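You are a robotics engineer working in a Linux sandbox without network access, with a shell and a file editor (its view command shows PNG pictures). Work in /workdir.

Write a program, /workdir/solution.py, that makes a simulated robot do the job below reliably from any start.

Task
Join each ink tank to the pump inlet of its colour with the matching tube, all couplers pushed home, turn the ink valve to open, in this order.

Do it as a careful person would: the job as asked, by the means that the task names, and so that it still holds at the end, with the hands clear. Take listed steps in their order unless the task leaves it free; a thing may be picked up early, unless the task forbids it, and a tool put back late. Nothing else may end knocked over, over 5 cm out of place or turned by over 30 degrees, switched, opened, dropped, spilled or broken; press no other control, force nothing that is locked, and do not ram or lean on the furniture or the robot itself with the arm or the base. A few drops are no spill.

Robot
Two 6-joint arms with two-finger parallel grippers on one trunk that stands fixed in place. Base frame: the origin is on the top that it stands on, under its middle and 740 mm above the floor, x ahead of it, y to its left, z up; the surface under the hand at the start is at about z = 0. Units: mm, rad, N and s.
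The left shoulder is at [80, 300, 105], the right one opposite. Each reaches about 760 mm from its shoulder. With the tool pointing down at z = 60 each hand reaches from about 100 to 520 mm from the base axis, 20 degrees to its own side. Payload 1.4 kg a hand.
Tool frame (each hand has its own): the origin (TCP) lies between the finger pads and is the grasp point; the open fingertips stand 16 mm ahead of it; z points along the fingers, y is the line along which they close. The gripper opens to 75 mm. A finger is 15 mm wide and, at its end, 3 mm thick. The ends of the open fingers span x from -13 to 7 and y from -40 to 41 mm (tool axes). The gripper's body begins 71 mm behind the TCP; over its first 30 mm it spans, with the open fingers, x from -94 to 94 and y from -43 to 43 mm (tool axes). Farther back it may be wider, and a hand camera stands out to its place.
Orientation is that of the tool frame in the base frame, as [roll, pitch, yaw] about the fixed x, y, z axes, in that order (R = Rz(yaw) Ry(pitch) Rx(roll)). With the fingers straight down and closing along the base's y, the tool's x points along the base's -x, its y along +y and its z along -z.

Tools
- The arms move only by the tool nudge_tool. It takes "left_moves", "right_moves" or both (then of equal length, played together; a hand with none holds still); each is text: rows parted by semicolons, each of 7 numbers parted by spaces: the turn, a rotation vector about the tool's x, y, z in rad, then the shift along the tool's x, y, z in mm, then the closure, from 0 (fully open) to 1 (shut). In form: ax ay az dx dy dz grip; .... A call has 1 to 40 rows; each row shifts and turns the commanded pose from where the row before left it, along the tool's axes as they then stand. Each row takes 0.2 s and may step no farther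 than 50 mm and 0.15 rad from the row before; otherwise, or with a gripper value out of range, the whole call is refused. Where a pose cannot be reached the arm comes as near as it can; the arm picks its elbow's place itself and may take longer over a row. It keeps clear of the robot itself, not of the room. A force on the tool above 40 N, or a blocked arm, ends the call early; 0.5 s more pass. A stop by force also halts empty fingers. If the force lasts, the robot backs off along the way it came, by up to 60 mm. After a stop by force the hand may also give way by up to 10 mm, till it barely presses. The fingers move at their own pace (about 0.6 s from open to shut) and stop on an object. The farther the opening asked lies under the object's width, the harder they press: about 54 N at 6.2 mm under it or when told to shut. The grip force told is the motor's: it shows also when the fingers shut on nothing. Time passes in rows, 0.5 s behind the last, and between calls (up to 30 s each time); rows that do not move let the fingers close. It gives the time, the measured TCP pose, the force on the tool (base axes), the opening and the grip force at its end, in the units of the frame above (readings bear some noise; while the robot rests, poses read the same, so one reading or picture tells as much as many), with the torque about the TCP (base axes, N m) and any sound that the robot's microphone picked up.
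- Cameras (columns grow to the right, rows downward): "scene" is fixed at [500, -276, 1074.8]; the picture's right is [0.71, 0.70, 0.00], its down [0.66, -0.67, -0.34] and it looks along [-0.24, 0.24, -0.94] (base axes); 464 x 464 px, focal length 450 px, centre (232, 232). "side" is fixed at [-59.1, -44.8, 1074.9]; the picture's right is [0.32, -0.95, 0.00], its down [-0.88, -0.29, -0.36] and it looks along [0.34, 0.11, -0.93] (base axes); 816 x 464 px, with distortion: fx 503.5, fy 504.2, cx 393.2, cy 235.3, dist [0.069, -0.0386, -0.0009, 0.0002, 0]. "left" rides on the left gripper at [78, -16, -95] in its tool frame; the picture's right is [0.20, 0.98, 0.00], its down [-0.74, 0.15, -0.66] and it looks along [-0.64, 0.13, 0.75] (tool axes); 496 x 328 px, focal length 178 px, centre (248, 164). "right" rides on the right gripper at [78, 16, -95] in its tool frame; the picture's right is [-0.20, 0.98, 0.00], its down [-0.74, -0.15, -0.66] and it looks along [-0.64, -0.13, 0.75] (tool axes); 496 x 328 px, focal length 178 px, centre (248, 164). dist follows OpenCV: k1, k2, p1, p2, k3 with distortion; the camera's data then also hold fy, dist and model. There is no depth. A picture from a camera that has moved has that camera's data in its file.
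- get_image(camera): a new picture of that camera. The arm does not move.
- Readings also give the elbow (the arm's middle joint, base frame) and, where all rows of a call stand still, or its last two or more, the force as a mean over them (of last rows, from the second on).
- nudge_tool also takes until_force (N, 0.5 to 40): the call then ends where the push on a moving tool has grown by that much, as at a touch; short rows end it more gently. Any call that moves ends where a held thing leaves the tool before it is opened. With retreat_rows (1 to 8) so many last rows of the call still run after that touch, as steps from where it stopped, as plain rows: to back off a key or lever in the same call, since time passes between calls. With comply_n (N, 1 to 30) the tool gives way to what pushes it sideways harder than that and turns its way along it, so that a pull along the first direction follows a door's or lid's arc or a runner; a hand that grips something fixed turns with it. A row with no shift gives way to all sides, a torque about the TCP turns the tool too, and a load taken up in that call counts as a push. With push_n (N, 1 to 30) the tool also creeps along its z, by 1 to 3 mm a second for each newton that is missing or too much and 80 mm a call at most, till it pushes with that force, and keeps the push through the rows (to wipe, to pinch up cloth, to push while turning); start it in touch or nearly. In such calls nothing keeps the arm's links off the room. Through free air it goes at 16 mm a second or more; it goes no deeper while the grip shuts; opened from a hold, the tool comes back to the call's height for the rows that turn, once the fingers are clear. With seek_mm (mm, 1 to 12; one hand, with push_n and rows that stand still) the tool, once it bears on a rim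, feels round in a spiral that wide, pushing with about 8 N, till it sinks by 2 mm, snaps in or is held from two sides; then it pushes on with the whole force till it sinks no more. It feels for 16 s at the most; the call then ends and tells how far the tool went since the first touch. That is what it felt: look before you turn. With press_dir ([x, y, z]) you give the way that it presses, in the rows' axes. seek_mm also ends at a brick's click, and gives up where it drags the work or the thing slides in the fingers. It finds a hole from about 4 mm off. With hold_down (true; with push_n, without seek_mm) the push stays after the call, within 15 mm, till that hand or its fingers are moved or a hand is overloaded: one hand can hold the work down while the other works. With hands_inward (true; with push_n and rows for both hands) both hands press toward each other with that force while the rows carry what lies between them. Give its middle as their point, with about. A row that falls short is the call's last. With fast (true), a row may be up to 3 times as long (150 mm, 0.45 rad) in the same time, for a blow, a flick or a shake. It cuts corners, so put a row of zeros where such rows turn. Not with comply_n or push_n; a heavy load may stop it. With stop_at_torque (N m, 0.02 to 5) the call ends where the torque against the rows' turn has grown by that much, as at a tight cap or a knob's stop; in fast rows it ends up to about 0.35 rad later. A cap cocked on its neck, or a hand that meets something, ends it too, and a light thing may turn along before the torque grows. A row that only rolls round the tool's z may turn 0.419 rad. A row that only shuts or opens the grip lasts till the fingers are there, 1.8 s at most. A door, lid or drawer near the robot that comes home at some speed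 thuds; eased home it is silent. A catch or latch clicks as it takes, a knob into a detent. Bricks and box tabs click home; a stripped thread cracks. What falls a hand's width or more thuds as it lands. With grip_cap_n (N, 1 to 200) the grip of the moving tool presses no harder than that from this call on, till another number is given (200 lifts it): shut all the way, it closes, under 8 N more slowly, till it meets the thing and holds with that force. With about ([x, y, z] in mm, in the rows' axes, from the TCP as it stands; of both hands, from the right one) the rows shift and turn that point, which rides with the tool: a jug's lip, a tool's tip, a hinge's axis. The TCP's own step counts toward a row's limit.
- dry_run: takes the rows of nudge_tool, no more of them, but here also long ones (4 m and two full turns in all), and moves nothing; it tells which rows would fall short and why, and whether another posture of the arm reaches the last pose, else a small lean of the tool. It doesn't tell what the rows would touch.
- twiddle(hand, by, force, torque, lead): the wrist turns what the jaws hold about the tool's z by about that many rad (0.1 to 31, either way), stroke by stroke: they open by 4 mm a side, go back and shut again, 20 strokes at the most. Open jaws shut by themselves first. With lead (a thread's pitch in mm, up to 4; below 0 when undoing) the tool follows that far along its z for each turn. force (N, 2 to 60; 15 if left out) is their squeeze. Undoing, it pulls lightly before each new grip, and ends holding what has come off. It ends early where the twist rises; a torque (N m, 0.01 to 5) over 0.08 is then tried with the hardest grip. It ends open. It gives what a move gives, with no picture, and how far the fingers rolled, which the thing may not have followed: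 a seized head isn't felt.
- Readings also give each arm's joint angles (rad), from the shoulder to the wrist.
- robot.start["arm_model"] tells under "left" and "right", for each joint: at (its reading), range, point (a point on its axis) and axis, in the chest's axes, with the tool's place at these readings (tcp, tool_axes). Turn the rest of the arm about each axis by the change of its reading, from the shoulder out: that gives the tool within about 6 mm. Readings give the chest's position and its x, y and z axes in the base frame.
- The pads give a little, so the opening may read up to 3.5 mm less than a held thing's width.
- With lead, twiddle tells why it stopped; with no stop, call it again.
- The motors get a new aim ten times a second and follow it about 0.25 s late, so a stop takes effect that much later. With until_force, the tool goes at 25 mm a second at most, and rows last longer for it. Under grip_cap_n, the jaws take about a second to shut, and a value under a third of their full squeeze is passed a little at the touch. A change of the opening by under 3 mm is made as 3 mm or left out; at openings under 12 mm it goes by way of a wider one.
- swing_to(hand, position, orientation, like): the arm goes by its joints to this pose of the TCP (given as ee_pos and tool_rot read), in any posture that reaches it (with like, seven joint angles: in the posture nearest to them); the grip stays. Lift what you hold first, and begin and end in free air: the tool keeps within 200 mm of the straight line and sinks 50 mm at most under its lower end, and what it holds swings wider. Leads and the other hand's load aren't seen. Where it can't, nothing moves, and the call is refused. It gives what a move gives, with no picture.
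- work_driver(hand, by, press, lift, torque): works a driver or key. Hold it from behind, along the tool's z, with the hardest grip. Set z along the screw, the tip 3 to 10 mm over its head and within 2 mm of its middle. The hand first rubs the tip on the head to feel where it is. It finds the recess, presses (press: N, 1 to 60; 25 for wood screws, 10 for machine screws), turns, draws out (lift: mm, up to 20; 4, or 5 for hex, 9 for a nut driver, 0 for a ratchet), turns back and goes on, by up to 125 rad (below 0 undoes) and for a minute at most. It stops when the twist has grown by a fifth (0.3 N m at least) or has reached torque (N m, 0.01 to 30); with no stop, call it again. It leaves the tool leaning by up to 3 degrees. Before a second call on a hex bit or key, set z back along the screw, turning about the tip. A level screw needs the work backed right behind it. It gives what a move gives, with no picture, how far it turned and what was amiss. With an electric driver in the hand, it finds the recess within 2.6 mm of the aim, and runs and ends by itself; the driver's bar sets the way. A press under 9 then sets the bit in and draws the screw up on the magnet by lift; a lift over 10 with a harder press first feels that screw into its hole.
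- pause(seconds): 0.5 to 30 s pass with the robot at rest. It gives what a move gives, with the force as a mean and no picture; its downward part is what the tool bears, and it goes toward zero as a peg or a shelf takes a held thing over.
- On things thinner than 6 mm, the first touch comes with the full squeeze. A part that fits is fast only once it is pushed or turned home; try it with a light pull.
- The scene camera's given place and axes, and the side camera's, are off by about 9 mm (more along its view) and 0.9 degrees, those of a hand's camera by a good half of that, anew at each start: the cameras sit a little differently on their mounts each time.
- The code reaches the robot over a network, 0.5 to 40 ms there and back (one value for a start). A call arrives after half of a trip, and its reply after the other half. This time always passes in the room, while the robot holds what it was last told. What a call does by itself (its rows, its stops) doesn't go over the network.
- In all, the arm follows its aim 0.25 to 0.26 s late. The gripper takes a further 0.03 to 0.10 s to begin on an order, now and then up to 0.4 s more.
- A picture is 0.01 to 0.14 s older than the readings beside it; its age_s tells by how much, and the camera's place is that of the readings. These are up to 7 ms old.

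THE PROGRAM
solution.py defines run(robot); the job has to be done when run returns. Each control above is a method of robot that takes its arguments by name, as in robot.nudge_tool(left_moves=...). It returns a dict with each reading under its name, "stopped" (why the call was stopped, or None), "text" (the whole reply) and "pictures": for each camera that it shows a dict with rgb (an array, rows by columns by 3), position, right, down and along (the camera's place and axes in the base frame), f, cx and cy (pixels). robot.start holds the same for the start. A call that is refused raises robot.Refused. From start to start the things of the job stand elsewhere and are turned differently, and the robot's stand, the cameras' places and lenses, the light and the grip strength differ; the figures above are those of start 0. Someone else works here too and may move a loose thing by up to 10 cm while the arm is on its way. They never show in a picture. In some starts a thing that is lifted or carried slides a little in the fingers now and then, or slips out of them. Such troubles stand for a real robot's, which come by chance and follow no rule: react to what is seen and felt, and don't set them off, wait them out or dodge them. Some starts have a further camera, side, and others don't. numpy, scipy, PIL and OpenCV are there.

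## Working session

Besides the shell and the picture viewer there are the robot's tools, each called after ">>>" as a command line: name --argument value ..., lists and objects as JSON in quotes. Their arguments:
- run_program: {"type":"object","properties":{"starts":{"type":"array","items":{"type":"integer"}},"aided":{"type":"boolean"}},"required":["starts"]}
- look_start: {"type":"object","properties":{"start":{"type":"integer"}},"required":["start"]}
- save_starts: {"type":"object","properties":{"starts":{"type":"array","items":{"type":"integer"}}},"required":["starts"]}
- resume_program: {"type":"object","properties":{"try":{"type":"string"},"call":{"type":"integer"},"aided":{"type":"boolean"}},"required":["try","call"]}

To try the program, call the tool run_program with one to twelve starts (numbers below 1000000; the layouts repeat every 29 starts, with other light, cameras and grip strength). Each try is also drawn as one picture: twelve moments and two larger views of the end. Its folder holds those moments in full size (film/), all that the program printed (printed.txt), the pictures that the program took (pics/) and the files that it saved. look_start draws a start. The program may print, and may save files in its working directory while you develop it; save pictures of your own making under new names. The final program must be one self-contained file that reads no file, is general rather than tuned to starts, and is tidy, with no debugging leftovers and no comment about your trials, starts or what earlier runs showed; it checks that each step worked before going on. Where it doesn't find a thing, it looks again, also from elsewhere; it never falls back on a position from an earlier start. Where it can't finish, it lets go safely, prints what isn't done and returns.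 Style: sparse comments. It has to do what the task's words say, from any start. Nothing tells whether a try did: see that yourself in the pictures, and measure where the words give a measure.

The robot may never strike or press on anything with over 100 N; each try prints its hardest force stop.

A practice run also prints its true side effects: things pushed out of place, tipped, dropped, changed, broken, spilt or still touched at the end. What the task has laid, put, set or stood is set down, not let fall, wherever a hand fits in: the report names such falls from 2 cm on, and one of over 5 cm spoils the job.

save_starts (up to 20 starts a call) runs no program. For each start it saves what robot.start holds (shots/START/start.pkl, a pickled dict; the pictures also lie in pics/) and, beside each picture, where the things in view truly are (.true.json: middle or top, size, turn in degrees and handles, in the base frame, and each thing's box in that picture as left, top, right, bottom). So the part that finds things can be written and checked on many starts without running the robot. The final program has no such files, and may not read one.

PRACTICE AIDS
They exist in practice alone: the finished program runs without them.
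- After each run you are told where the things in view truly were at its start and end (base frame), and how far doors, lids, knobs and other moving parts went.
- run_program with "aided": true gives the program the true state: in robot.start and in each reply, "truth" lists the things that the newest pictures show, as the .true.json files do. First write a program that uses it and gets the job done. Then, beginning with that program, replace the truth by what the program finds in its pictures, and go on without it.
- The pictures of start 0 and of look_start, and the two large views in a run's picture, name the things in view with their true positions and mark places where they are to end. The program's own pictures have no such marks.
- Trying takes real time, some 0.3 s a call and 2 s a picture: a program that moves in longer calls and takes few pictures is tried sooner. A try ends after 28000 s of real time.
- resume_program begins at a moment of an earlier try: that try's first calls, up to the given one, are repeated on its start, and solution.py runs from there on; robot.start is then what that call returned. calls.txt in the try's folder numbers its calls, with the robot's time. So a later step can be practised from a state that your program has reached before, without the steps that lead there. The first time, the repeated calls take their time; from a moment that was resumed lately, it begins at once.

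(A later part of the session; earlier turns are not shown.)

```bash
cd /workdir; cp -r src src_v6; cat rep.sh; ./rep.sh 030 | cut -c1-200 | head -150
```

```text
#!/bin/bash
# rep.sh NNN : short report of a batch
for d in /workdir/runs/$1_start*; do echo "== $(basename $d) $(tail -n1 $d/out.txt) steps: $(grep -c 'STEP plug' $d/out.txt)p $(grep -c 'STEP shift' $d/out.txt)s $(grep -c 'STEP drag' $d/out.txt)d $(grep -c REST $d/out.txt)r touches $(grep -c ' touch ' $d/out.txt)"; grep "TROUBLE\|STOP\|FAILED\|Error" $d/out.txt | cut -c1-130; grep " seat " $d/out.txt | awk '{printf "%s%s ", $5, ($6>0?"*":"")}'; grep " lever " $d/out.txt | awk '{printf "L%.0f ", $3}'; echo; done
== 030_start10 [1297] END 2732 cpu 152 MB 327 steps: 15p 3s 9d 2r touches 24
[174] TROUBLE the green coupler does not go in
[552] TROUBLE the green coupler does not go in
[853] TROUBLE the left hand does not hold the coupler
[884] TROUBLE the left hand holds more than the tube
-1.75 -1.5 -1.5 -1.0 -1.5 -1.5 -1.25 -1.25 -1.25 -0.75 -0.75 -0.5* L-88 L-180 
== 030_start11 [1074] END 2304 cpu 120 MB 329 steps: 12p 5s 5d 3r touches 13
[656]    STOP stopped in row 5 (left hand): the held thing left the tool; the commanded pose is now the measured one False [-76.2 
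[658] TROUBLE the left arm was stopped: stopped in row 5 (left hand): the held thing left the tool; the commanded pose is now the 
[1019] TROUBLE the yellow coupler slid off its socket
-1.0 -1.75 -1.0 -1.0 -1.5 -0.5 1.0* -1.5 -2.0 -1.0 -1.25 -1.0 -0.5 -0.75 -0.75* -1.0 -0.75 -1.0 None* L0 L-88 L-180 
== 030_start13 [1030] END 2285 cpu 87 MB 248 steps: 14p 0s 4d 3r touches 37
[204] TROUBLE the white coupler does not sit well in the fingers
[255] TROUBLE the white coupler slid off its socket
[819] TROUBLE the cyan coupler does not go in
[854] TROUBLE the cyan tube is not where it was seen
-0.75 -1.25 -0.25 -1.25 -1.5 -1.0 -1.25 3.25* -1.25 -1.25 -0.75 -1.75 -0.75 -1.0 -0.5* -1.25 -1.5 -1.0 -0.5 -1.25 -1.0 -0.5 -0.25 -1.25 L-89 L-180 
== 030_start2 [1090] END 2301 cpu 124 MB 244 steps: 12p 4s 8d 2r touches 22
-1.25 -1.0 -1.5* -1.75 -1.5 -0.25 -0.5 -1.5 -0.5 -0.5 -1.5* -1.0* L-89 L-180 
== 030_start4 [1952] END 4202 cpu 171 MB 244 steps: 24p 7s 7d 13r touches 48
[213]    STOP stopped in row 3 (right hand): the arm was blocked; the commanded pose is now the measured one False [ -39.  -239.1 
[248] TROUBLE the green coupler does not go in
[545] TROUBLE the magenta coupler does not sit well in the fingers
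[569] TROUBLE the hand would touch a tank
[651] TROUBLE the magenta coupler does not go in
[799] TROUBLE the magenta coupler does not go in
[927] TROUBLE the magenta coupler does not sit well in the fingers
[1008] TROUBLE the magenta coupler does not sit well in the fingers
[1138] TROUBLE the magenta coupler does not go in
[1263] TROUBLE the magenta coupler does not go in
[1410] TROUBLE the magenta coupler does not go in
[1536] TROUBLE the magenta coupler does not go in
[1581] TROUBLE the hand would touch a tank
[1771] TROUBLE the magenta coupler does not go in
[1862] TROUBLE the magenta coupler does not go in
[1952] FAILED cap

== 030_start7 [707] END 1521 cpu 74 MB 239 steps: 12p 0s 5d 2r touches 12
[521] TROUBLE the right hand holds more than the tube
[553] TROUBLE the right hand holds more than the tube
-0.75 0.25 -0.75 -1.0 -1.5 -1.25 -1.25 -1.75 -1.5 -1.75 -1.25 -1.0 L-89 L-180 
== 030_start8 [1018] END 2020 cpu 115 MB 241 steps: 14p 0s 11d 2r touches 17
[57] TROUBLE the left hand holds more than the tube
[309] TROUBLE the right hand does not hold the coupler
[371]    STOP stopped in row 4 (right hand): the held thing left the tool; the commanded pose is now the measured one False [-57.3
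[373] TROUBLE the right arm was stopped: stopped in row 4 (right hand): the held thing left the tool; the commanded pose is now th
[735] TROUBLE the right hand holds more than the tube
[767] TROUBLE the right hand holds more than the tube
[799] TROUBLE the right hand holds more than the tube
[831] TROUBLE the right hand holds more than the tube
[863] TROUBLE the right hand holds more than the tube
[895] TROUBLE the right hand holds more than the tube
-1.5 -1.5 -1.75 -1.25 -1.75 -1.25 -1.0 -2.25 -0.75 -2.0 -0.25 -1.0* L-89 L-180 
== 030_start9 [898] END 2001 cpu 73 MB 240 steps: 14p 0s 2d 2r touches 42
[328] TROUBLE the white coupler does not go in
[815] TROUBLE the hand would touch a tank
-1.0 0.25 -0.25 -1.25 -1.5 -1.5 -0.75 -2.0 -0.75 -0.75 -1.75* -1.25 L-89 L-180 
```

```bash
cd /workdir; wc -l src/*; cat src/a_geom.py
```

```text
  255 src/a_geom.py
  280 src/b_view.py
  483 src/c_coupler.py
  279 src/d_arm.py
  689 src/e_job.py
 1986 total
"""Joins six ink tanks to the pump inlets with their tubes, then opens the ink valve.

Poses are 4x4 matrices in mm. Work is planned in the panel frame: its origin is on
the table under the middle of the pump's face, x goes into the face, y left, z up.
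"""
import itertools
from collections import namedtuple
from contextlib import suppress
from functools import cache

import cv2
import numpy as np
from scipy.optimize import least_squares, linear_sum_assignment
from scipy.spatial.distance import cdist
from scipy.spatial.transform import Rotation

COLOURS = ("black", "cyan", "magenta", "yellow", "white", "green")
SIDES = {"left": 1, "right": -1}
X, Y, Z = np.eye(3)

SOCKET_Y = np.array([300, 240, 180, 100, 60, 20, -20, -60, -100, -180, -240, -300.0])
INLETS, OUTLETS = (3, 4, 5, 6, 7, 8), (0, 1, 2, 9, 10, 11)
SOCKET_Z, RING_R, FOOT = 44.8, 13.5, 1.2
PUMP_HALF, PUMP_TOP = 128.5, 83.2
RACK_IN, RACK_OUT, RACK_TOP = 146.0, 332.8, 67.2

# A coupler, along its axis from the middle of its body.
BODY_R, BODY_HALF, NOSE_END, TAIL_END, TAIL_R = 7.5, 14.0, 25.0, -22.0, 4.0
HOME_DEPTH, TUBE_LENGTH, TUBE_R = 11.0, 330.0, 3.0

# The valve's lever, and its bearing from the hub when open.
HUB, LEVER_REACH, LEVER_OPEN = np.array([54.0, 0, 104.5]), 37.0, -np.pi
FURNITURE = [((0, -RACK_OUT, 0), (200, RACK_OUT, PUMP_TOP)), ((-900, -900, -99), (900, 900, -6)),
             ((4, RACK_IN, 0), (200, RACK_OUT, 185)), ((4, -RACK_OUT, 0), (200, -RACK_IN, 185))]

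# The hand, in the tool frame.
FULL_OPENING, GRASP_OPENING, LOOSE_OPENING = 75.0, 26.0, 19.0
FULL_SQUEEZE, TUBE_SQUEEZE = 200, 4
FINGERTIP = np.array([2.5, 1.65, 16.0])
FINGER_FRONT = 6.0
FINGER = np.array([[3, 0, 17], [3, 3.5, 17], [-4, 0, 16], [6, 7, -4], [4, 26, -42],
                   [2, 29, -68], [2, 0, -68], [-50, 0, -62.0]])
GRIPPER_BODY = np.array(list(itertools.product((-94, 2), (-46, 46), (-66, -101))), float)
# A finger's sections: z, the x of its front edge, its thickness.
FINGER_SECTIONS = np.array([(-58, -94, 27), (-46, -66, 26), (-35, -44, 22), (-24, -33, 17), (-8, -22, 9), (16, -4, 3)]).T
# Balls (x, y, z, radius) round the left hand that have to stay off its own arm.
HAND_BALLS = np.array([(88, -20, -116, 61), (25, -15, -149, 95), (-37, -7, -77, 115), (-1, -39, 0, 56)], float)
MAST_R, FOOT_PLATE = 42.0, np.array([28.0, 92, 10])

# The arms: friction (rad) and stiffness (N mm/rad) of the joints, and how far their model may be off.
DEAD_BAND = np.array([3.0, 6.0, 7.0, 6.5, 4.5, 4.5]) / 1000
STIFFNESS = np.array([80, 80, 80, 10, 10, 10]) * 1000.0
BENDING, LEAST_ELBOW = 0.2, 0.6
MODEL_SPREAD = np.array([1.2, 1.2, 1.2, 0.007, 0.007, 0.007])
# Joint offsets; the panel's x, y and yaw; shift and turn of the hand.
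MODEL_PRIOR = np.array([0.02, 0.02, 0.02, 0.04, 0.04, 0.06, 60, 300, 0.1, 1, 1, 1, 0.008, 0.008, 0.008])

PANEL_GUESS_X = 435.0
TRAVEL_X, TRAVEL_Z, CARRY_X, CARRY_Z, DRAG_Z = -110.0, 105.0, -80.0, 70.0, 17.0
# Places to look from, for the left arm: x, y, z, yaw, lean.
FIRST_LOOKS = ((-145, 330, 140, 0, 0), (-145, 200, 170, -0.35, 0.7), (-145, 180, 140, 0, 0),
               (-145, 140, 110, 0.2, 0.73), (-145, 30, 140, 0, 0), (-145, 60, 170, 0, 0.5))
TABLE_LOOKS = ((-185, 430, 140), (-85, 310, 140), (-195, 210, 140), (-85, 90, 140), (-240, 40, 140))
SURVEY_SHIFTS = ((0, 0), (30, -45), (-25, 45), (-40, -30))


class Trouble(Exception):
    pass


class Stopped(Trouble):
    pass


def rot(vector):
    return Rotation.from_rotvec(vector).as_matrix()


def rotvec(matrix):
    return Rotation.from_matrix(matrix).as_rotvec()


def unit(v):
    return v / (np.linalg.norm(v, axis=-1, keepdims=True) + 1e-12)


def pose(rotation=np.eye(3), position=(0, 0, 0)):
    t = np.eye(4)
    t[:3, :3], t[:3, 3] = rotation, position
    return t


def inv(t):
    return pose(t[:3, :3].T, -t[:3, :3].T @ t[:3, 3])


def carry(t, points):
    return np.asarray(points, float) @ t[:3, :3].T + t[:3, 3]


def nudged(t, step):
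    return pose(rot(step[3:6]) @ t[:3, :3], t[:3, 3] + step[:3])


def shifted(t, shift):
    return pose(t[:3, :3], t[:3, 3] + shift)


def difference(a, b):
    return np.r_[a[:3, 3] - b[:3, 3], rotvec(a[:3, :3] @ b[:3, :3].T)]


def between(a, b, count):
    change = difference(b, a)
    return [nudged(a, change * (k + 1) / count) for k in range(count)]


def camera_pose(picture):
    axes = np.c_[picture["right"], picture["down"], picture["along"]]
    return pose(Rotation.from_matrix(axes).as_matrix(), picture["position"])


def tool_pose(position, yaw=0.0, lean=0.0):
    """Fingers down, then leant so that they point ahead along the yaw."""
    return pose(rot(Z * yaw) @ rot(-Y * lean) @ np.diag([-1.0, 1, -1]), position)


def yaw_of(tool):
    return np.arctan2(-tool[0, 1], tool[1, 1])


def lean_of(tool):
    return np.arctan2(tool[:3, 2] @ heading(yaw_of(tool)), -tool[2, 2])


def wrapped(angle):
    return (angle + np.pi) % (2 * np.pi) - np.pi


def flat_gaps(a, b):
    """The distances, as seen from above, between two sets of points."""
    return cdist(np.reshape(a, (-1, 3))[:, :2], np.reshape(b, (-1, 3))[:, :2])


def resampled(line, count):
    marks = np.r_[0, np.cumsum(np.linalg.norm(np.diff(line, axis=0), axis=1))]
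    return np.stack([np.interp(np.linspace(0, marks[-1], count), marks, column) for column in line.T], -1)


def heading(yaw, pitch=0.0):
    return np.array([np.cos(yaw) * np.cos(pitch), np.sin(yaw) * np.cos(pitch), np.sin(pitch)])


def bearing_of(v):
    """The yaw of a direction, from -270 to 90 degrees."""
    return np.arctan2(v[0], -v[1]) - np.pi / 2


def socket_at(index):
    return np.array([0, SOCKET_Y[index], SOCKET_Z])


def softened(residual, scale):
    return np.sign(residual) * scale * np.sqrt(np.log1p((residual / scale) ** 2))


def lattice(*ranges):
    return np.stack(np.meshgrid(*ranges, indexing="ij"), -1).astype(float)


def hand_points():
    """The outside of the hand in the tool frame, with all that the fingers sweep as they close on a coupler."""
    levels, fronts, thicknesses = FINGER_SECTIONS
    points = []
    for z in (16, 12, 7, 1, -6, -13, -20, -27, -34, -40, -46, -52, -58):
        front, thick = np.interp(z, levels, fronts), np.interp(z, levels, thicknesses)
        for x in np.linspace(front, 4, int((4 - front) / 8) + 2):
            outer = GRASP_OPENING / 2 + thick * np.interp(x, (front, front / 2), (0.5, 1))
            points += [(x, side * y, z) for side in (1, -1) for y in (outer, *np.arange(8, min(outer, 16), 6))]
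    body = lattice(np.linspace(-92, 4, 9), np.linspace(-46, 46, 9), (-71,))
    camera = lattice((70, 82, 94), np.linspace(-38, 38, 7), (-76, -101))
    wrist = lattice((-80, -45, 0, 45), (-46, 0, 46), (-110, -145, -190))
    return np.vstack([points] + [part.reshape(-1, 3) for part in (body, camera, wrist)])


HAND = hand_points()


class Panel:
    """What is known about the sockets."""

    def __init__(self):
        self.colours, self.plugged = ["any"] * len(SOCKET_Y), set()

    def sockets(self, colour):
        return [i for i, c in enumerate(self.colours) if c == colour]

    def free(self, colour):
        return [i for i in self.sockets(colour) if i not in self.plugged]

    def clearance(self, tool):
        """Least distance from the hand to the table, the pump, the tanks and the plugged couplers."""
        boxes = FURNITURE + [(socket_at(i) - (38, 8, 8), socket_at(i) + 8) for i in self.plugged]
        low, high = np.array(boxes).transpose(1, 0, 2)
        points = carry(tool, HAND)[:, None]
        return np.maximum(low - points, points - high).max(-1).min()

    def hidden(self, points, eye):
        """Which points of the face the plugged couplers hide from the eye."""
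        if not self.plugged:
            return np.zeros(len(points), bool)
        depths = np.arange(-1.0, -40, -6)[:, None, None]
        passing = points + (eye - points) * depths / eye[0]
        sockets = np.array([socket_at(i) for i in self.plugged])
        return (np.linalg.norm((passing[:, :, None] - sockets)[..., 1:], axis=-1) < BODY_R + 2).any((0, 2))


class Chain:
    """Kinematics of one arm in the base frame."""

    def __init__(self, model, chest):
        self.used = [i for i, axis in enumerate(model["axis"]) if any(axis)]
        self.zero = np.array(model["at"])[self.used]
        self.low, self.high = np.array(model["range"])[self.used].T
        self.axes = unit(np.array(model["axis"], float)[self.used]) @ chest[:3, :3].T
        self.points = carry(chest, np.array(model["point"])[self.used])
        axes = Rotation.from_matrix(np.array(model["tool_axes"]).T).as_matrix()
        self.tool = chest @ pose(axes, model["tcp"])

    def links(self, q):
        t, axes, points = np.eye(4), [], []
        for turn, axis, point in zip(rot(self.axes * (q - self.zero)[:, None]), self.axes, self.points):
            axes.append(t[:3, :3] @ axis)
            points.append(t[:3, :3] @ point + t[:3, 3])
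            t = t @ pose(turn, point - turn @ point)
        return t @ self.tool, np.array(axes), np.array(points)

    def forward(self, q):
        return self.links(q)[0]

    def jacobian(self, q):
        t, axes, points = self.links(q)
        return np.r_[np.cross(axes, t[:3, 3] - points).T, axes.T]

    def inverse(self, target, q, margin=-0.1):
        """Joint angles near q that reach the target inside the limits, or None."""
        for _ in range(30):
            error = difference(target, self.forward(q))
            if np.abs(error * [1, 1, 1, 200, 200, 200]).max() < 0.01:
                return q if np.all((q > self.low + margin) & (q < self.high - margin)) else None
            step = np.linalg.lstsq(self.jacobian(q), error, rcond=None)[0]
            q = q + step * min(1, 0.4 / np.abs(step).max())
        return None
```

```bash
cd /workdir; cat src/e_job.py | sed -n 1,330p
```

```text
class Grasp(namedtuple("Grasp", "lean turn hold along slack")):
    """The hand's lean and its turn from the coupler's heading.

    The tool point hold meets the axis at along; the hand may come to rest too high by slack.
    """

    def on(self, coupler):
        tool = tool_pose((0, 0, 0), coupler.yaw + self.turn, self.lean)
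        return shifted(tool, coupler.at(self.along) - tool[:3, :3] @ self.hold)


# The gripper's body needs the greater lean to clear the tanks, and the lesser one to clear the table.
PLUG_GRASPS = [Grasp(0.63, 0, (1.5, 0, 9.5), -5, 2), Grasp(0.735, 0, (1.5, 0, 10), -8.5, 2)]
SEATED_GRASP = Grasp(0.87, 0, (1.5, 0, 9), -7, 0)
UPRIGHT_GRASPS = [Grasp(lean, 0, (1, 0, 12), -6, 4) for lean in (0.45, 0.15, -0.2)]
SHIFT_GRASPS = UPRIGHT_GRASPS + [grasp._replace(turn=np.pi, along=-3) for grasp in UPRIGHT_GRASPS]
TUBE_GRASPS = [Grasp(lean, turn, (1, 0, 12), 0, 3) for lean in (0.15, 0.4, 0.58) for turn in (0, np.pi)]

# "plug" takes a coupler to its socket, if need be by way of a rest on the table, where the hand takes a new grasp.
# "shift" lays it at a spot, for a better grasp. "drag" pulls a piece of a tube over the table to a spot, to get
# its couplers into the open.
Step = namedtuple("Step", "kind arm part grasp spot socket rest new_grasp", defaults=[None] * 3)
# Side is 1 if the socket is the left one of its colour, else -1. Other is the coupler at the tube's other end.
Task = namedtuple("Task", "end other socket side")


def plug_pose(held, socket, offset=(0, 0, 0), lean=0.0):
    """The tool pose that brings the held coupler's nose to the socket's mouth, plus an offset and more lean."""
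    turn = tool_pose((0, 0, 0), 0, np.arctan2(held.axis[2], -held.axis[0]))[:3, :3]
    turn = rot(-Y * lean) @ rot(np.cross(turn @ held.axis, X)) @ turn
    return pose(turn, socket_at(socket) + offset - turn @ held.at(NOSE_END))


def extra_lean(panel, held, socket, most):
    """The least lean that keeps the hand clear when the held coupler is home, or None."""
    for lean in np.arange(0, most, 0.01):
        if panel.clearance(plug_pose(held, socket, X * HOME_DEPTH, lean)) > 4:
            return lean
    return None


def intrusion(arches, coupler):
    """How deep couplers lie in the ground taken by tubes that hang between these pairs of sockets."""
    deepest = np.full(coupler.centre.shape[:-1], -99.0)
    for sockets, (along, margin) in itertools.product(arches, ((-10, 36), (NOSE_END, 18))):
        half = np.ptp(SOCKET_Y[sockets]) / 2
        depth = np.sqrt(max(2 * (TUBE_LENGTH / np.pi) ** 2 - half ** 2, 0))
        x, y, _ = (coupler.at(along) - (HOME_DEPTH - NOSE_END + TAIL_END, SOCKET_Y[sockets].mean(), 0)).T
        share = (abs(np.minimum(x, 0) / (depth + margin)) ** 2.2 + abs(y / (half + margin)) ** 2.2) ** (1 / 2.2)
        deepest = np.maximum(deepest, (1 - share) * (min(depth, half) + margin))
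    return deepest


def sprung(anchor, place, side):
    """A coupler at this place, turned as the tube from the anchor turns it."""
    x, y, _ = place - anchor.centre
    bow = np.interp(np.hypot(x, y), (60, 180, 240, 300), (1.57, 1.22, 1.08, 0.6))
    return Coupler(anchor.colour, place, heading(np.arctan2(y, x) - side * bow))


def landing(task):
    """About where the tube's other coupler comes to lie when the first one is plugged."""
    x, y, _ = task.other.centre - socket_at(task.socket)
    place = np.array([np.clip(x, -195, -75), SOCKET_Y[task.socket] - task.side * np.clip(-task.side * y, 120, 200), BODY_R])
    return sprung(seated(task.end.colour, task.socket), place, -task.side)


def nearest_first(arms, y):
    return sorted(arms, key=lambda arm: -arm.side * (y + arm.model[7]))


def check_hold(arm):
    if not 11 < arm.opening < 16:
        raise Trouble(f"the {arm.name} hand does not hold the coupler")


class Insertion:
    """Feels for a socket's mouth with the held coupler, and pushes the coupler home."""

    # Force, added lean and added yaw. Pushing a little downward as well spares the wrist.
    PUSHES = ((16, 0, 0), (20, 0, 0), (23, 0.02, 0), (26, 0.05, 0), (26, 0.02, 0.05), (26, 0.02, -0.05),
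              (26, -0.04, 0), (28, 0.08, 0))

    def __init__(self, arm, held, socket, lean):
        self.arm, self.held, self.socket, self.lean = arm, held, socket, lean
        self.tip, self.turn = held.at(NOSE_END), self.target(0, 0, 0)[:3, :3]
        self.grid = lattice(*[np.arange(-6, 6.1, 0.5)] * 2)
        radius = np.linalg.norm(self.grid, axis=-1)
        self.belief = np.exp(-radius ** 2 / 3) + 0.05 * np.exp(-radius ** 2 / 18)
        self.depths, arm.snapped = [0.0], False

    def target(self, *offset):
        return plug_pose(self.held, self.socket, offset, self.lean)

    def nose(self, tool):
        return carry(tool, self.tip) - socket_at(self.socket)

    def push(self, force, down=0.15, lean=0.0, yaw=0.0):
        self.arm.press(self.tip, rot((0, -lean, yaw)) @ self.turn, force * (X - down * Z))
        note('    push', force, self.nose(self.arm.tool), wrench(self.arm, self.tip), 'SNAP' * self.arm.snapped)  #dbg

    def drive(self):
        """Pushes harder and harder till the coupler snaps in. Fails if the nose slides off instead."""
        start, drift = self.nose(self.arm.tool), 0
        for force, lean, yaw in self.PUSHES:
            if not self.arm.snapped and drift < 5:
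                self.push(force, 0.35, lean, yaw)
                drift = np.linalg.norm((self.nose(self.arm.tool) - start)[1:])
        self.push(12)
        self.push(0)
        if drift >= 5 and not self.arm.snapped:
            raise Stopped(f"the {self.held.colour} coupler slid off its socket")

    def touch(self):
        """Tries the likeliest place of the mouth. Tells whether the coupler is in the socket."""
        arm, face = self.arm, np.median(self.depths)
        aim = self.grid.reshape(-1, 2)[np.argmax(cv2.GaussianBlur(self.belief, (0, 0), 2.5))]
        arm.move(self.target(-14, *aim), self.target(-5, *aim), pace=4)
        miss = np.clip(self.nose(arm.tool)[1:] - aim, -6, 6)
        arm.move(self.target(face + 1.5, *(aim - miss)), pace=2.5, free=False)
        note('   touch', aim, miss, self.nose(arm.tool))  #dbg
        check_hold(arm)
        self.push(5)
        first = self.nose(arm.tool)[0]
        self.push(11)
        seen = self.nose(arm.loaded_tool(X * 11))
        note('    seen', seen)  #dbg
        if seen[0] > face + 2.5 or self.nose(arm.tool)[0] > first + 3.5:
            self.drive()
            if arm.snapped or self.nose(arm.tool)[0] > face + 6.5:
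                return True
        else:
            self.push(0)
        self.belief *= 1 - 0.85 * np.exp(-(np.linalg.norm(self.grid - seen[1:], axis=-1) / 1.7) ** 4)
        self.depths.append(np.clip(seen[0], -2.5, 2.5))
        arm.move(shifted(arm.tool, -12 * X), pace=6)
        return False


class Planner:
    """Chooses the next step from what a set of views shows. The greater its daring, the less room it asks for."""

    def __init__(self, arms, panel, views, history, daring):
        self.arms, self.panel, self.history, self.daring = arms, panel, history, daring
        self.scene = Scene(views, panel)
        self.untied = [tube for tube in self.scene.tubes if not tube.plugged]
        self.hanging = [panel.sockets(colour) for colour in COLOURS if not panel.free(colour)]
        self.feet = np.array([arm.foot for arm in arms])
        self.pluggers, self.effort = cache(self.pluggers), cache(self.effort)

    def tries(self, tube, kind):
        return sum(step.kind == kind for step in self.history[tube.colour])

    def can_grasp(self, arm, grasp, part, skip, leeway=3):
        tool = grasp.on(part)
        return (self.scene.obstruction(tool, skip) < grasp.slack + leeway * self.daring ** 2
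                and self.panel.clearance(tool) > 1 and arm.reaches(tool, shifted(tool, Z * 50)))

    def pluggers(self, socket):
        """The arms and grasps with which a coupler can be pushed into this socket."""
        found, model = [], Coupler(None, (0, 0, 0), X)
        for arm, grasp in itertools.product(nearest_first(self.arms, SOCKET_Y[socket]), PLUG_GRASPS):
            held = model.moved(inv(grasp.on(model)))
            lean = extra_lean(self.panel, held, socket, 0.045)
            tool = plug_pose(held, socket, X * HOME_DEPTH, lean or 0)
            if lean is not None and arm.reaches(tool, shifted(tool, (-60, 0, 50))):
                found.append((arm, grasp))
        return found

    def holds(self, grasps, part, skip):
        return [(arm, grasp) for arm in nearest_first(self.arms, part.centre[1]) for grasp in grasps
                if self.can_grasp(arm, grasp, part, skip)]

    def unease(self, coupler, arches, skip):
        """What speaks against leaving couplers where they are."""
        x, y, _ = coupler.centre.T
        cramped = np.maximum(260 - flat_gaps(coupler.centre, self.feet).min(1).reshape(np.shape(x)), 0)
        return (2.5 * np.clip(intrusion(arches, coupler) + 12, 0, 70) + 40 * self.scene.crowding(coupler, skip)
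                + cramped / 2 + np.maximum(-225 - x, 0) + np.maximum(abs(y) - 480, 0))

    def plugs(self, task):
        for arm, grasp in self.pluggers(task.socket):
            if self.can_grasp(arm, grasp, task.end, self.scene.near(task.end, 30)):
                yield Step("plug", arm, task.end, grasp, landing(task), task.socket)

    def rests(self, task, skip):
        """Places on the way to the socket where a held coupler can be set down, best first."""
        mouth, rated = socket_at(task.socket), []
        for x, y in itertools.product(range(-85, -250, -20), range(-180, 181, 30)):
            free = sprung(task.other, np.array([x, mouth[1] + y, BODY_R]), task.side)
            way = free.apart(task.end) + np.linalg.norm(free.centre - mouth)
            for yaw in np.arange(-1.2, 1.3, 0.4) if 60 < free.apart(task.other) < 270 else ():
                rest, strain = Coupler(free.colour, free.centre, heading(yaw)), abs(wrapped(yaw - free.yaw))
                rated.append((way / 5 + 25 * strain ** 2 + 10 * abs(yaw) + 80 * self.scene.crowding(rest, skip), rest))
        return [rest for _, rest in sorted(rated, key=lambda entry: entry[0])[:250]]

    def plugs_with_rest(self, task):
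        moving = self.scene.near(task.end, TUBE_LENGTH / 2)
        holds = self.holds(UPRIGHT_GRASPS, task.end, self.scene.near(task.end, 30))
        ways = [(arm, grasp, new) for arm, new in self.pluggers(task.socket) for holder, grasp in holds if holder is arm]
        for rest in self.rests(task, moving) if ways else ():
            for arm, grasp, new in ways:
                if self.can_grasp(arm, new, rest, moving, 0) and self.can_grasp(arm, grasp, rest, moving, 0):
                    yield Step("plug", arm, task.end, grasp, landing(task), task.socket, rest, new)

    def spots(self, task, skip):
        """Places to lay a coupler, best first: those from which it can be plugged, however the tube turns it."""
        anchor, rated = task.other.centre, []
        tried = [task.end] + [step.spot for step in self.history[task.end.colour] if step.kind == "shift"]
        for x, apart in itertools.product(range(-85, -230, -20), range(60, 280, 20)):
            spot = sprung(task.other, np.array([x, anchor[1] + task.side * apart, BODY_R]), task.side)
            span, haul = spot.apart(task.other), np.linalg.norm(spot.centre - socket_at(task.socket))
            if span < 275 and spot.apart(task.end) > 35:
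                rated.append((self.unease(spot, self.hanging, skip) + haul / 10 + max(span - 220, 0) / 2 + 15 * abs(spot.yaw)
                              + sum(max(60 - spot.apart(other), 0) for other in tried), spot))
        rated.sort(key=lambda entry: entry[0])
        holds = list(itertools.product({arm: 0 for arm, _ in self.pluggers(task.socket)}, UPRIGHT_GRASPS))
        for turns in ((0.3, -0.3), (0,)):
            for _, spot in rated[:60]:
                outcomes = [spot.nudged(np.r_[0, 0, 0, 0, 0, turn]) for turn in turns]
                if all(any(self.can_grasp(*hold, outcome, skip) for hold in holds) for outcome in outcomes):
                    yield spot

    def shifts(self, task):
        coupler, moving = task.end, self.scene.near(task.end, TUBE_LENGTH / 2)
        holds = self.holds(SHIFT_GRASPS, coupler, self.scene.near(coupler, 30))
        for spot in self.spots(task, moving) if holds else ():
            for share, (arm, grasp) in itertools.product((1, 0.6), holds):
                laid = Coupler(spot.colour, spot.centre, heading(share * spot.yaw))
                if self.can_grasp(arm, grasp, laid, moving):
                    yield Step("shift", arm, coupler, grasp, laid)
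                    break

    def berths(self, tube, piece, arches):
        """Goals to drag a piece to, with how its couplers' lot changes and how far they turn as they trail it."""
        skip, free_ends = self.scene.near(piece), tube.ends[len(tube.plugged):]
        trailing = [end for end in free_ends if abs(end.station - piece.station) < TUBE_LENGTH / 2 + 35]
        if not trailing:
            return []
        goals = lattice(np.arange(-360, -120, 20), piece.centre[1] + np.arange(-240, 241, 20), (TUBE_R,)).reshape(-1, 3)
        pulls, lead = goals - piece.centre, piece.centre - np.mean([end.centre for end in trailing], 0)
        lengths = np.hypot(*pulls.T[:2])
        angles = wrapped(np.arctan2(pulls[:, 1], pulls[:, 0]) - np.arctan2(lead[1], lead[0]))
        turns = angles - 2 * np.arctan(np.tan(angles / 2) * np.exp(-lengths / np.linalg.norm(lead)))
        middle = abs(piece.station - TUBE_LENGTH / 2) / 2 if len(trailing) == 2 else 25
        costs, turned = lengths / 12 + 30 * abs(turns) + middle, rot(np.outer(turns, Z))
        for end in trailing:
            outcomes = Coupler(end.colour, goals + turned @ (end.centre - piece.centre), turned @ end.axis)
            costs += self.unease(outcomes, arches, skip) - self.unease(end, arches, skip)
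        for places in (goals, goals - pulls / 3, goals - 2 * pulls / 3, goals - turned @ lead / 2):
            costs += 10 * self.scene.crowding(Coupler(piece.colour, places, turned @ piece.axis), skip)
        good = (lengths > 35) & (abs(angles) < 1.4) & (flat_gaps(goals, self.feet).min(1) > 175)
        good &= ~self.scene.fenced(piece, goals)
        for anchor in tube.plugged:
            good &= flat_gaps(goals, anchor.at(TAIL_END))[:, 0] < 0.88 * piece.station
        return [(costs[k], piece, Coupler(piece.colour, goals[k], turned[k] @ piece.axis)) for k in np.flatnonzero(good)]

    def drags(self, tube, arches, worst=np.inf):
        """Ways to pull a tube's loose couplers clear of these arches, best first."""
        holds = {piece: self.holds(TUBE_GRASPS, piece, self.scene.near(piece, 45)) for piece in tube.pieces()}
        rated = [berth for piece in holds if holds[piece] for berth in self.berths(tube, piece, arches)]
        for cost, piece, spot in sorted(rated, key=lambda entry: entry[0])[:400]:
            for arm, grasp in holds[piece] if cost < worst else ():
                skip = self.scene.near(piece)
                if self.can_grasp(arm, grasp, spot, skip):
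                    way = [shifted(tool, Z * DRAG_Z) for tool in between(grasp.on(piece), grasp.on(spot), 12)]
                    if arm.reaches(*way) and all(self.scene.obstruction(tool, skip) < 3 for tool in way):
                        note('  berth', f'{cost:.0f}', piece.station)  #dbg
                        yield Step("drag", arm, piece, grasp, spot)
                        break

    def tasks(self, tube):
        """What is left to do for a tube; its left end is for the left socket."""
        free, (first, second) = self.panel.free(tube.colour), tube.ends
        if len(free) == 1:
            return [Task(second, first, free[0], np.sign(SOCKET_Y[free[0]] - first.centre[1]))]
        if np.cross(first.axis + second.axis + X / 2, first.centre - second.centre)[2] < 0:
            first, second = second, first
        return [Task(first, second, free[0], 1), Task(second, first, free[1], -1)]

    def risk(self, task, arches):
        """What speaks against beginning a tube with this task while these arches hang."""
        reach, landed = socket_at(task.socket) - task.other.centre, landing(task)
        (last,) = set(self.panel.sockets(landed.colour)) - {task.socket}
        twists = [np.arccos(landed.axis @ unit((landed.centre - arm.foot) * [1, 1, 0])) for arm, _ in self.pluggers(last)]
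        return (np.interp(-task.side * reach[1], (-30, 30), (0, 150)) + max(np.linalg.norm(reach) - 200, 0) / 8
                + np.interp(intrusion(arches, landed), (0, 30), (0, 100)) + np.interp(min(twists, default=3), (1.2, 2), (0, 60)))

    def covers(self, tube, other):
        """Whether the tube, once joined, would hang over a coupler of the other one."""
        return tube is not other and any(intrusion([self.panel.sockets(tube.colour)], end) > 5 for end in other.ends)

    def effort(self, tube, earlier):
        """What it takes to join a tube after these others; one that they would cover is dragged aside first."""
        if any(self.covers(other, tube) for other in earlier):
            return 80 + np.interp(flat_gaps([end.centre for end in tube.ends], self.feet).min(), (260, 340), (50, 0))
        arches = self.hanging + [self.panel.sockets(other.colour) for other in earlier]
        return min(self.risk(task, arches) for task in self.tasks(tube))

    def outlook(self, tube):
        """The least effort for the other loose tubes if this one is joined first."""
        return min(sum(self.effort(other, frozenset((tube, *order[:k]))) for k, other in enumerate(order))
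                   for order in itertools.permutations(set(self.untied) - {tube}))

    def options(self, tube):
        """Pairs of a cost and of steps that lead on with this tube. What has been tried often costs more."""
        tasks, base, covered = self.tasks(tube), 10 * len(self.history[tube.colour]), []
        risks = [0]
        if not tube.plugged:
            risks = [self.outlook(tube) + self.risk(task, self.hanging) for task in tasks]
            covered = [other for other in self.untied if self.covers(tube, other)]
        for other in covered:
            arches = [self.panel.sockets(colour) for colour in COLOURS if colour != other.colour]
            yield base + min(risks) + 45 * self.tries(other, "drag"), self.drags(other, arches, -10)
        base += 150 * len(covered) - 1000 * len(tube.plugged)
        # A loose tube with an end under an arch has to be dragged out before it is lifted.
        caught = 0 if tube.plugged else max(np.interp(intrusion(self.hanging, end), (15, 35), (0, 200)) for end in tube.ends)
        unseen = 100 * (len(tube.ends) - len(tube.plugged + tube.loose))
        for task, risk in zip(tasks, risks):
            if task.end in tube.loose and self.scene.pinning(task.end) <= self.daring:
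                cost = base + risk + caught + unseen + 15 * self.scene.crowding(task.end, self.scene.near(task.end))
                note(' option', cs(task.end), 'to', SOCKET_Y[task.socket], f'cost {cost:.0f} pin', self.scene.pinning(task.end), [o.colour for o in covered])  #dbg
                yield cost + 30 * self.tries(tube, "plug"), self.plugs(task)
                yield cost + 20 + 15 * self.tries(tube, "plug"), self.plugs_with_rest(task)
                yield cost + 50 + 25 * self.tries(tube, "shift"), self.shifts(task)
        cost = base + min(risks) + 25 * self.tries(tube, "drag")
        yield cost + 80, self.drags(tube, self.hanging, 0)
        if self.daring:
```

```bash
cd /workdir; cat src/e_job.py | sed -n 331,700p
```

```text
            yield cost + 200, self.drags(tube, self.hanging)

    def steps(self, colours):
        """Possible steps for tubes of these colours, best first."""
        options = [option for tube in self.scene.tubes if tube.colour in colours for option in self.options(tube)]
        for _, steps in sorted(options, key=lambda option: option[0]):
            yield from itertools.islice(steps, 3)


class Job:
    def __init__(self, robot):
        self.panel = Panel()
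        self.arms = [Arm(robot, name, self.panel) for name in SIDES]
        self.history = {colour: [] for colour in COLOURS}
        # Sockets whose coupler was not heard to snap in, with how often it may still be pushed.
        self.silent = {}

    def use(self, arm):
        for other in self.arms:
            if other is not arm:
                other.park()
        return arm

    def find_panel(self):
        for shift in SURVEY_SHIFTS:
            with suppress(Trouble):
                views = [view for arm in self.arms[::-1] for view in self.use(arm).calibrate(*shift)]
                left, right = self.arms
                note('  panel', left.model[6:8], right.model[6:8], len(left.sightings), len(right.sightings))  #dbg
                if min(len(left.sightings), len(right.sightings)) >= 3 and abs(left.model[7] - right.model[7]) < 28:
                    colours = read_colours(views)
                    if colours:
                        self.panel.colours = colours
                        return
        raise Trouble("the sockets were not found")

    def look_from(self, arm, places):
        views = []
        for place in places:
            target = arm.leant(place)
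            if target is not None:
                self.use(arm).travel(target, FULL_OPENING)
                views.append(arm.look())
        return views

    def look_along(self, arm, places):
        """Views from places given across the robot's own middle, beginning at the nearer end."""
        places = sorted(((x, y - arm.model[7], z) for x, y, z in places), key=lambda place: place[1])
        return self.look_from(arm, places[::1 if arm.tool[1, 3] < places[len(places) // 2][1] else -1])

    def close_views(self, socket):
        """More and more views of a socket from near by."""
        y, views = SOCKET_Y[socket], []
        for place in ((-60, y, 125), (-45, y + 20, 135), (-90, y - 20, 120)):
            views += self.look_from(nearest_first(self.arms, y)[0], [place])
            yield views

    def survey(self, variant=0):
        """Views of the whole table, from other places for each variant. Frees a socket that has lost its coupler."""
        back, aside = SURVEY_SHIFTS[variant % len(SURVEY_SHIFTS)]
        views = []
        for arm in sorted(self.arms, key=lambda arm: arm.parked):
            views += self.look_along(arm, [(x - back, arm.side * (y + aside), z) for x, y, z in TABLE_LOOKS])
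        for socket in sorted(self.panel.plugged):
            sets = itertools.chain([views], self.close_views(socket))
            if not any(is_plugged(some, self.panel.colours[socket], socket) for some in sets):
                note('LOST', socket)  #dbg
                self.panel.plugged.discard(socket)
        return views

    def glance(self, y):
        """Views of the table around this y."""
        arm = min(nearest_first(self.arms, y), key=lambda arm: arm.parked or arm.side * (y + arm.model[7]) < -40)
        y += arm.model[7]
        return self.look_along(arm, [(-195, y - 90, 140), (-85, y - 30, 135), (-140, y + 30, 130), (-195, y + 90, 140)])

    def choose(self, steps):
        """The first of the steps that the arm can get to without meeting the robot itself, or None."""
        for step in steps:
            if self.use(step.arm).clears_itself(*step.arm.route(step.grasp.on(step.part))):
                return step
            note('  refused', step.kind, step.arm.name, cs(step.part))  #dbg
        return None

    @staticmethod
    def approach(step, find):
        """Brings the open fingers round the step's part, finding it anew on the way down. Returns it."""
        arm, part = step.arm, step.part
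        for height in (45, 20):
            above_it = shifted(step.grasp.on(part), Z * height - 8 * part.axis * np.cos(step.grasp.turn))
            if height == 45:
                arm.travel(above_it, GRASP_OPENING)
            else:
                arm.move(above_it, pace=15)
            miss = arm.tool[:3, 3] - above_it[:3, 3]
            part = find(arm.look(), part)
            if part is None:
                raise Trouble(f"the {step.part.colour} tube is not where it was seen")
            note('  pre', height, cs(part), miss)  #dbg
            mark(part)  #dbg
        arm.settle(step.grasp.on(part), np.clip(0.6 * miss, -1.5, 1.5))
        return part

    @staticmethod
    def pick(arm, coupler):
        """Takes up the coupler that lies between the fingers. Returns it in the tool frame."""
        arm.set_opening(0)
        note('  closed', arm.opening, cs(coupler.moved(inv(arm.tool))))  #dbg
        check_hold(arm)
        held = coupler.moved(inv(arm.tool))
        arm.move(shifted(arm.tool, Z * (CARRY_Z - coupler.centre[2])), pace=15)
        check_hold(arm)
        return Coupler(held.colour, held.centre * [1, 0, 1], unit(held.axis * [1, 0, 1]))

    def drag(self, step):
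        """The grip is so light that the tube slips before it can pull a plugged coupler out."""
        arm, goal = step.arm, step.grasp.on(step.spot)
        self.approach(step, refit_piece)
        arm.set_opening(0, TUBE_SQUEEZE)
        note('  pinched', arm.opening, arm.squeeze)  #dbg
        if arm.opening > 8:
            raise Trouble(f"the {arm.name} hand holds more than the tube")
        arm.move(shifted(arm.tool, Z * DRAG_Z), shifted(goal, Z * DRAG_Z), pace=15)
        arm.move(shifted(goal, Z * 5), pace=4)
        note('  dragged', arm.opening, arm.squeeze)  #dbg

    @staticmethod
    def bring(arm, held, target):
        """Carries the coupler, low and clear of the plugged ones, to a tool pose."""
        def on_the_way(tool):
            coupler = held.moved(tool)
            return shifted(tool, (min(0, CARRY_X - NOSE_END - coupler.centre[0]), 0, CARRY_Z - coupler.centre[2]))

        arm.move(*arm.sweep(on_the_way(arm.tool), on_the_way(target)), target, pace=20)

    def measure(self, arm, held, socket):
        """Finds the coupler in the fingers, with the table behind it."""
        fits = []
        for offset in ((CARRY_X, 0, 18), (CARRY_X - 20, 20, 30)):
            targets = [plug_pose(held, socket, offset, lean) for lean in (-0.45, -0.3, -0.15, 0)]
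            self.bring(arm, held, next((t for t in targets if arm.reaches(t) and self.panel.clearance(t) > 6), targets[-1]))
            check_hold(arm)
            fits.append(fit_held(arm.look(), held, (2.5, 0.04)))
            note('  held', cs(held), '->', cs(fits[-1]), arm.opening)  #dbg
            mark(fits[-1].moved(arm.tool))  #dbg
            if fits[-1].quality > 0.45:
                break
        best = max(fits, key=lambda fit: fit.quality)
        if best.quality < 0.33:
            raise Trouble(f"the {held.colour} coupler does not sit well in the fingers")
        return best

    def plug(self, arm, held, socket):
        for _ in range(3):
            held = self.measure(arm, held, socket)
            lean = extra_lean(self.panel, held, socket, 0.095)
            if lean is None:
                raise Trouble("the hand would touch a tank")
            insertion = Insertion(arm, held, socket, lean)
            arm.move(insertion.target(-40, 0, 8), insertion.target(-16, 0, 0), pace=15)
            arm.look()
            with suppress(Stopped):
                if any(insertion.touch() for _ in range(5)):
                    return
            check_hold(arm)
            arm.move(shifted(arm.tool, -25 * X), pace=8)
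        raise Trouble(f"the {held.colour} coupler does not go in")

    def push_home(self, arm, socket, depth):
        """Takes a new hold of a coupler that is in its socket, and pushes it in."""
        coupler = seated(self.panel.colours[socket], socket, depth)
        tool = SEATED_GRASP.on(coupler)
        self.use(arm).travel(shifted(tool, (-15, 0, 30)), GRASP_OPENING)
        arm.look()
        arm.settle(tool)
        arm.set_opening(0)
        try:
            check_hold(arm)
            Insertion(arm, coupler.moved(inv(arm.tool)), socket, 0).drive()
        finally:
            self.let_go(arm)
        self.silent[socket] = 0 if arm.snapped else max(self.silent[socket] - 1, 0)

    def lay(self, arm, held, grasp, spot):
        tool = grasp.on(spot)
        tool = shifted(tool, Z * max(0, spot.centre[2] + 1 - held.moved(tool).centre[2]))
        self.bring(arm, held, shifted(tool, Z * 25))
        arm.move(tool, pace=8, free=False)

    def regrasp(self, arm, held, grasp):
        """Takes another grasp of a coupler that has been set down; the loosened fingers keep it from swinging."""
        laid = held.moved(arm.tool)
        laid = Coupler(laid.colour, np.r_[laid.centre[:2], BODY_R], heading(laid.yaw))
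        arm.set_opening(LOOSE_OPENING)
        arm.look()  #dbg
        arm.settle(grasp.on(laid))
        arm.look()  #dbg
        return self.pick(arm, laid)

    @staticmethod
    def let_go(arm):
        arm.set_opening(max(GRASP_OPENING, arm.opening + 8 * (arm.grip == 1)))
        back = -arm.tool[:3, 2] * [1, 1, 0]
        arm.move(shifted(arm.tool, 18 * back + 14 * Z), shifted(arm.tool, 40 * back + 50 * Z), pace=12)

    def take(self, step):
        """Does a step. If it fails, a coupler that is in the hand goes back to where it lay."""
        note('STEP', step.kind, step.arm.name, cs(step.part), 'to', step.socket is not None and SOCKET_Y[step.socket], np.array(step.grasp[:2]), cs(step.spot), step.rest and 'REST ' + cs(step.rest), 't', step.arm.reply['t'])  #dbg
        arm, history = self.use(step.arm), self.history[step.part.colour]
        history.append(step)
        try:
            if step.kind == "drag":
                self.drag(step)
                return
            held = self.pick(arm, self.approach(step, refit))
            if step.kind == "shift":
                self.lay(arm, held, step.grasp, step.spot)
                return
            if step.rest:
                self.lay(arm, held, step.grasp, step.rest)
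                step = step._replace(part=step.rest, grasp=step.new_grasp)
                held = self.regrasp(arm, held, step.grasp)
            self.plug(arm, held, step.socket)
            self.panel.plugged.add(step.socket)
            history.clear()
        except Trouble:
            if step.kind != "drag" and arm.grip == 1 and arm.opening > 2 and arm.tool[2, 3] > step.part.centre[2] + 22:
                self.lay(arm, step.part.moved(inv(step.grasp.on(step.part))), step.grasp, step.part)
            raise
        finally:
            self.let_go(arm)
        self.silent[step.socket] = 0 if arm.snapped else 3
        if not arm.snapped:
            self.push_home(arm, step.socket, HOME_DEPTH - 2)

    def all_home(self):
        """Looks at every socket, and pushes in a coupler that stands out. Tells whether all were home."""
        views, sound = self.survey(), True
        for socket in sorted(self.panel.plugged):
            for some in itertools.chain([views], self.close_views(socket)):
                out = standing_out(some, self.panel.colours[socket], socket)
                if out is not None and out < 0.4:
                    break
            note('  seat', socket, self.panel.colours[socket], out, len(some) * (some is not views))  #dbg
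            if self.silent[socket] or out is not None and out >= 0.4:
                arm = nearest_first(self.arms, SOCKET_Y[socket])[0]
                self.push_home(arm, socket, HOME_DEPTH - max(out or 0, 0))
                sound &= not arm.snapped and not self.silent[socket]
        return sound and not self.unjoined()

    def unjoined(self):
        return [colour for colour in COLOURS if self.panel.free(colour)]

    def next_step(self, last):
        """Goes on with the tube of the last step if a glance shows how, else plans from the whole table."""
        colour = last and last.part.colour
        if last and len(self.history[colour]) < 3 and (len(self.panel.free(colour)) == 1 or last.kind == "shift"):
            planner = Planner(self.arms, self.panel, self.glance((last.part if last.socket in self.panel.free(colour) else last.spot).centre[1]), self.history, 0)
            step = self.choose(itertools.takewhile(lambda step: step.kind != "drag", planner.steps([colour])))
            planned(planner, step)  #dbg
            if step:
                return step
        for variant, daring in enumerate((0, 0, 1, 2)):
            views = self.survey(variant + sum(map(len, self.history.values())) // 6)
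            begun = [colour for colour in COLOURS if len(self.panel.free(colour)) == 1]
            tried = max(len(self.history[colour]) for colour in self.unjoined())
            planner = Planner(self.arms, self.panel, views, self.history, min(max(daring, tried // 4), 2))
            step = self.choose(planner.steps(begun if begun and daring < 2 else self.unjoined()))
            planned(planner, step)  #dbg
            if step:
                return step
        return None

    def join_tubes(self):
        step = None
        for _ in range(60):
            try:
                if not self.unjoined() and self.all_home():
                    return
                if self.unjoined():
                    step = self.next_step(step)
                    if step is None:
                        break
                    self.take(step)
            except Trouble as trouble:
                print(f"Trying again: {trouble}.")
                note('TROUBLE', trouble)  #dbg
        missing = ", ".join(self.unjoined())
        raise Trouble(f"these tubes are not joined: {missing}" if missing else "a coupler may not be home")

    def find_lever(self, arm):
        for x, y, z in ((-40, 20, 170), (-60, 0, 150), (-20, 35, 180), (-40, -20, 170)):
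            for view in self.look_from(arm, [(x, y * arm.side, z)]):
                bearing = lever_bearing(view)
                note('  lever', bearing and np.degrees(bearing))  #dbg
                if bearing is not None:
                    return bearing
        raise Trouble("the valve's lever was not found")

    def lever_hand(self):
        """An arm, and a turn of its tool, with which the fingertips can follow the lever."""
        places = [HUB + LEVER_REACH * heading(bearing) + Z * z for bearing in (-0.9, -2, -3) for z in (0, 35)]
        for lean, arm, yaw in itertools.product((0.45, 0.6, 0.75), self.arms[::-1], (0.35, 0, 0.7)):
            tools = [tool_pose(place, -arm.side * yaw, lean) for place in places]
            if arm.reaches(*tools) and min(map(self.panel.clearance, tools)) > 5:
                return arm, tools[0][:3, :3]
        raise Trouble("the valve is out of reach")

    def push_lever(self, arm, turn, bearing):
        """Pushes the lever round with the shut fingers till it meets its stop."""
        def place(angle):
            return HUB + LEVER_REACH * heading(angle) - 1.5 * Z

        def angle_now():
            return bearing_of(carry(arm.tool, pad) - HUB)

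        pad, force = Z * 12, 0
        start = pose(turn, place(bearing + 0.6) - turn @ pad)
        arm.travel(shifted(start, Z * 35), 0)
        arm.move(start, pace=8)
        for _ in range(30):
            angle = angle_now()
            arm.press(pad, turn, force * heading(angle - 0.1 - np.pi / 2), place(angle - 0.15) - carry(arm.tool, pad))
            note('    turn', force, np.degrees(angle_now()).round(), carry(arm.tool, pad), wrench(arm, pad), arm.reply['text'].split('left_ee')[0][:80], arm.reply['text'].split('chest axes')[-1][50:150])  #dbg
            if angle - angle_now() < 0.06:
                force += 1.5
            if force > (6 if angle < LEVER_OPEN + 0.5 else 14) or angle < LEVER_OPEN:
                break
        arm.press(pad, turn, 0 * X)
        back = pose(turn, place(angle_now() + 0.3) - turn @ pad)
        arm.move(back, shifted(back, Z * 45), pace=10)

    def open_valve(self):
        arm, turn = self.lever_hand()
        for _ in range(5):
            bearing = self.find_lever(arm)
            if bearing < LEVER_OPEN + 0.08:
                return
            try:
                self.push_lever(arm, turn, bearing)
            except Stopped:
                arm.move(shifted(arm.tool, Z * 45))
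        raise Trouble("the valve does not turn")


def run(robot):
    job = Job(robot)
    try:
        job.find_panel()
        job.join_tubes()
        job.open_valve()
    except (Trouble, robot.Refused) as trouble:
        print(f"Not done: {trouble}; the valve is not open.")
        note('FAILED', trouble)  #dbg
    for arm in job.arms:
        try:
            arm.park()
        except (Trouble, robot.Refused) as trouble:
            print(f"The {arm.name} arm is not drawn back: {trouble}.")
```

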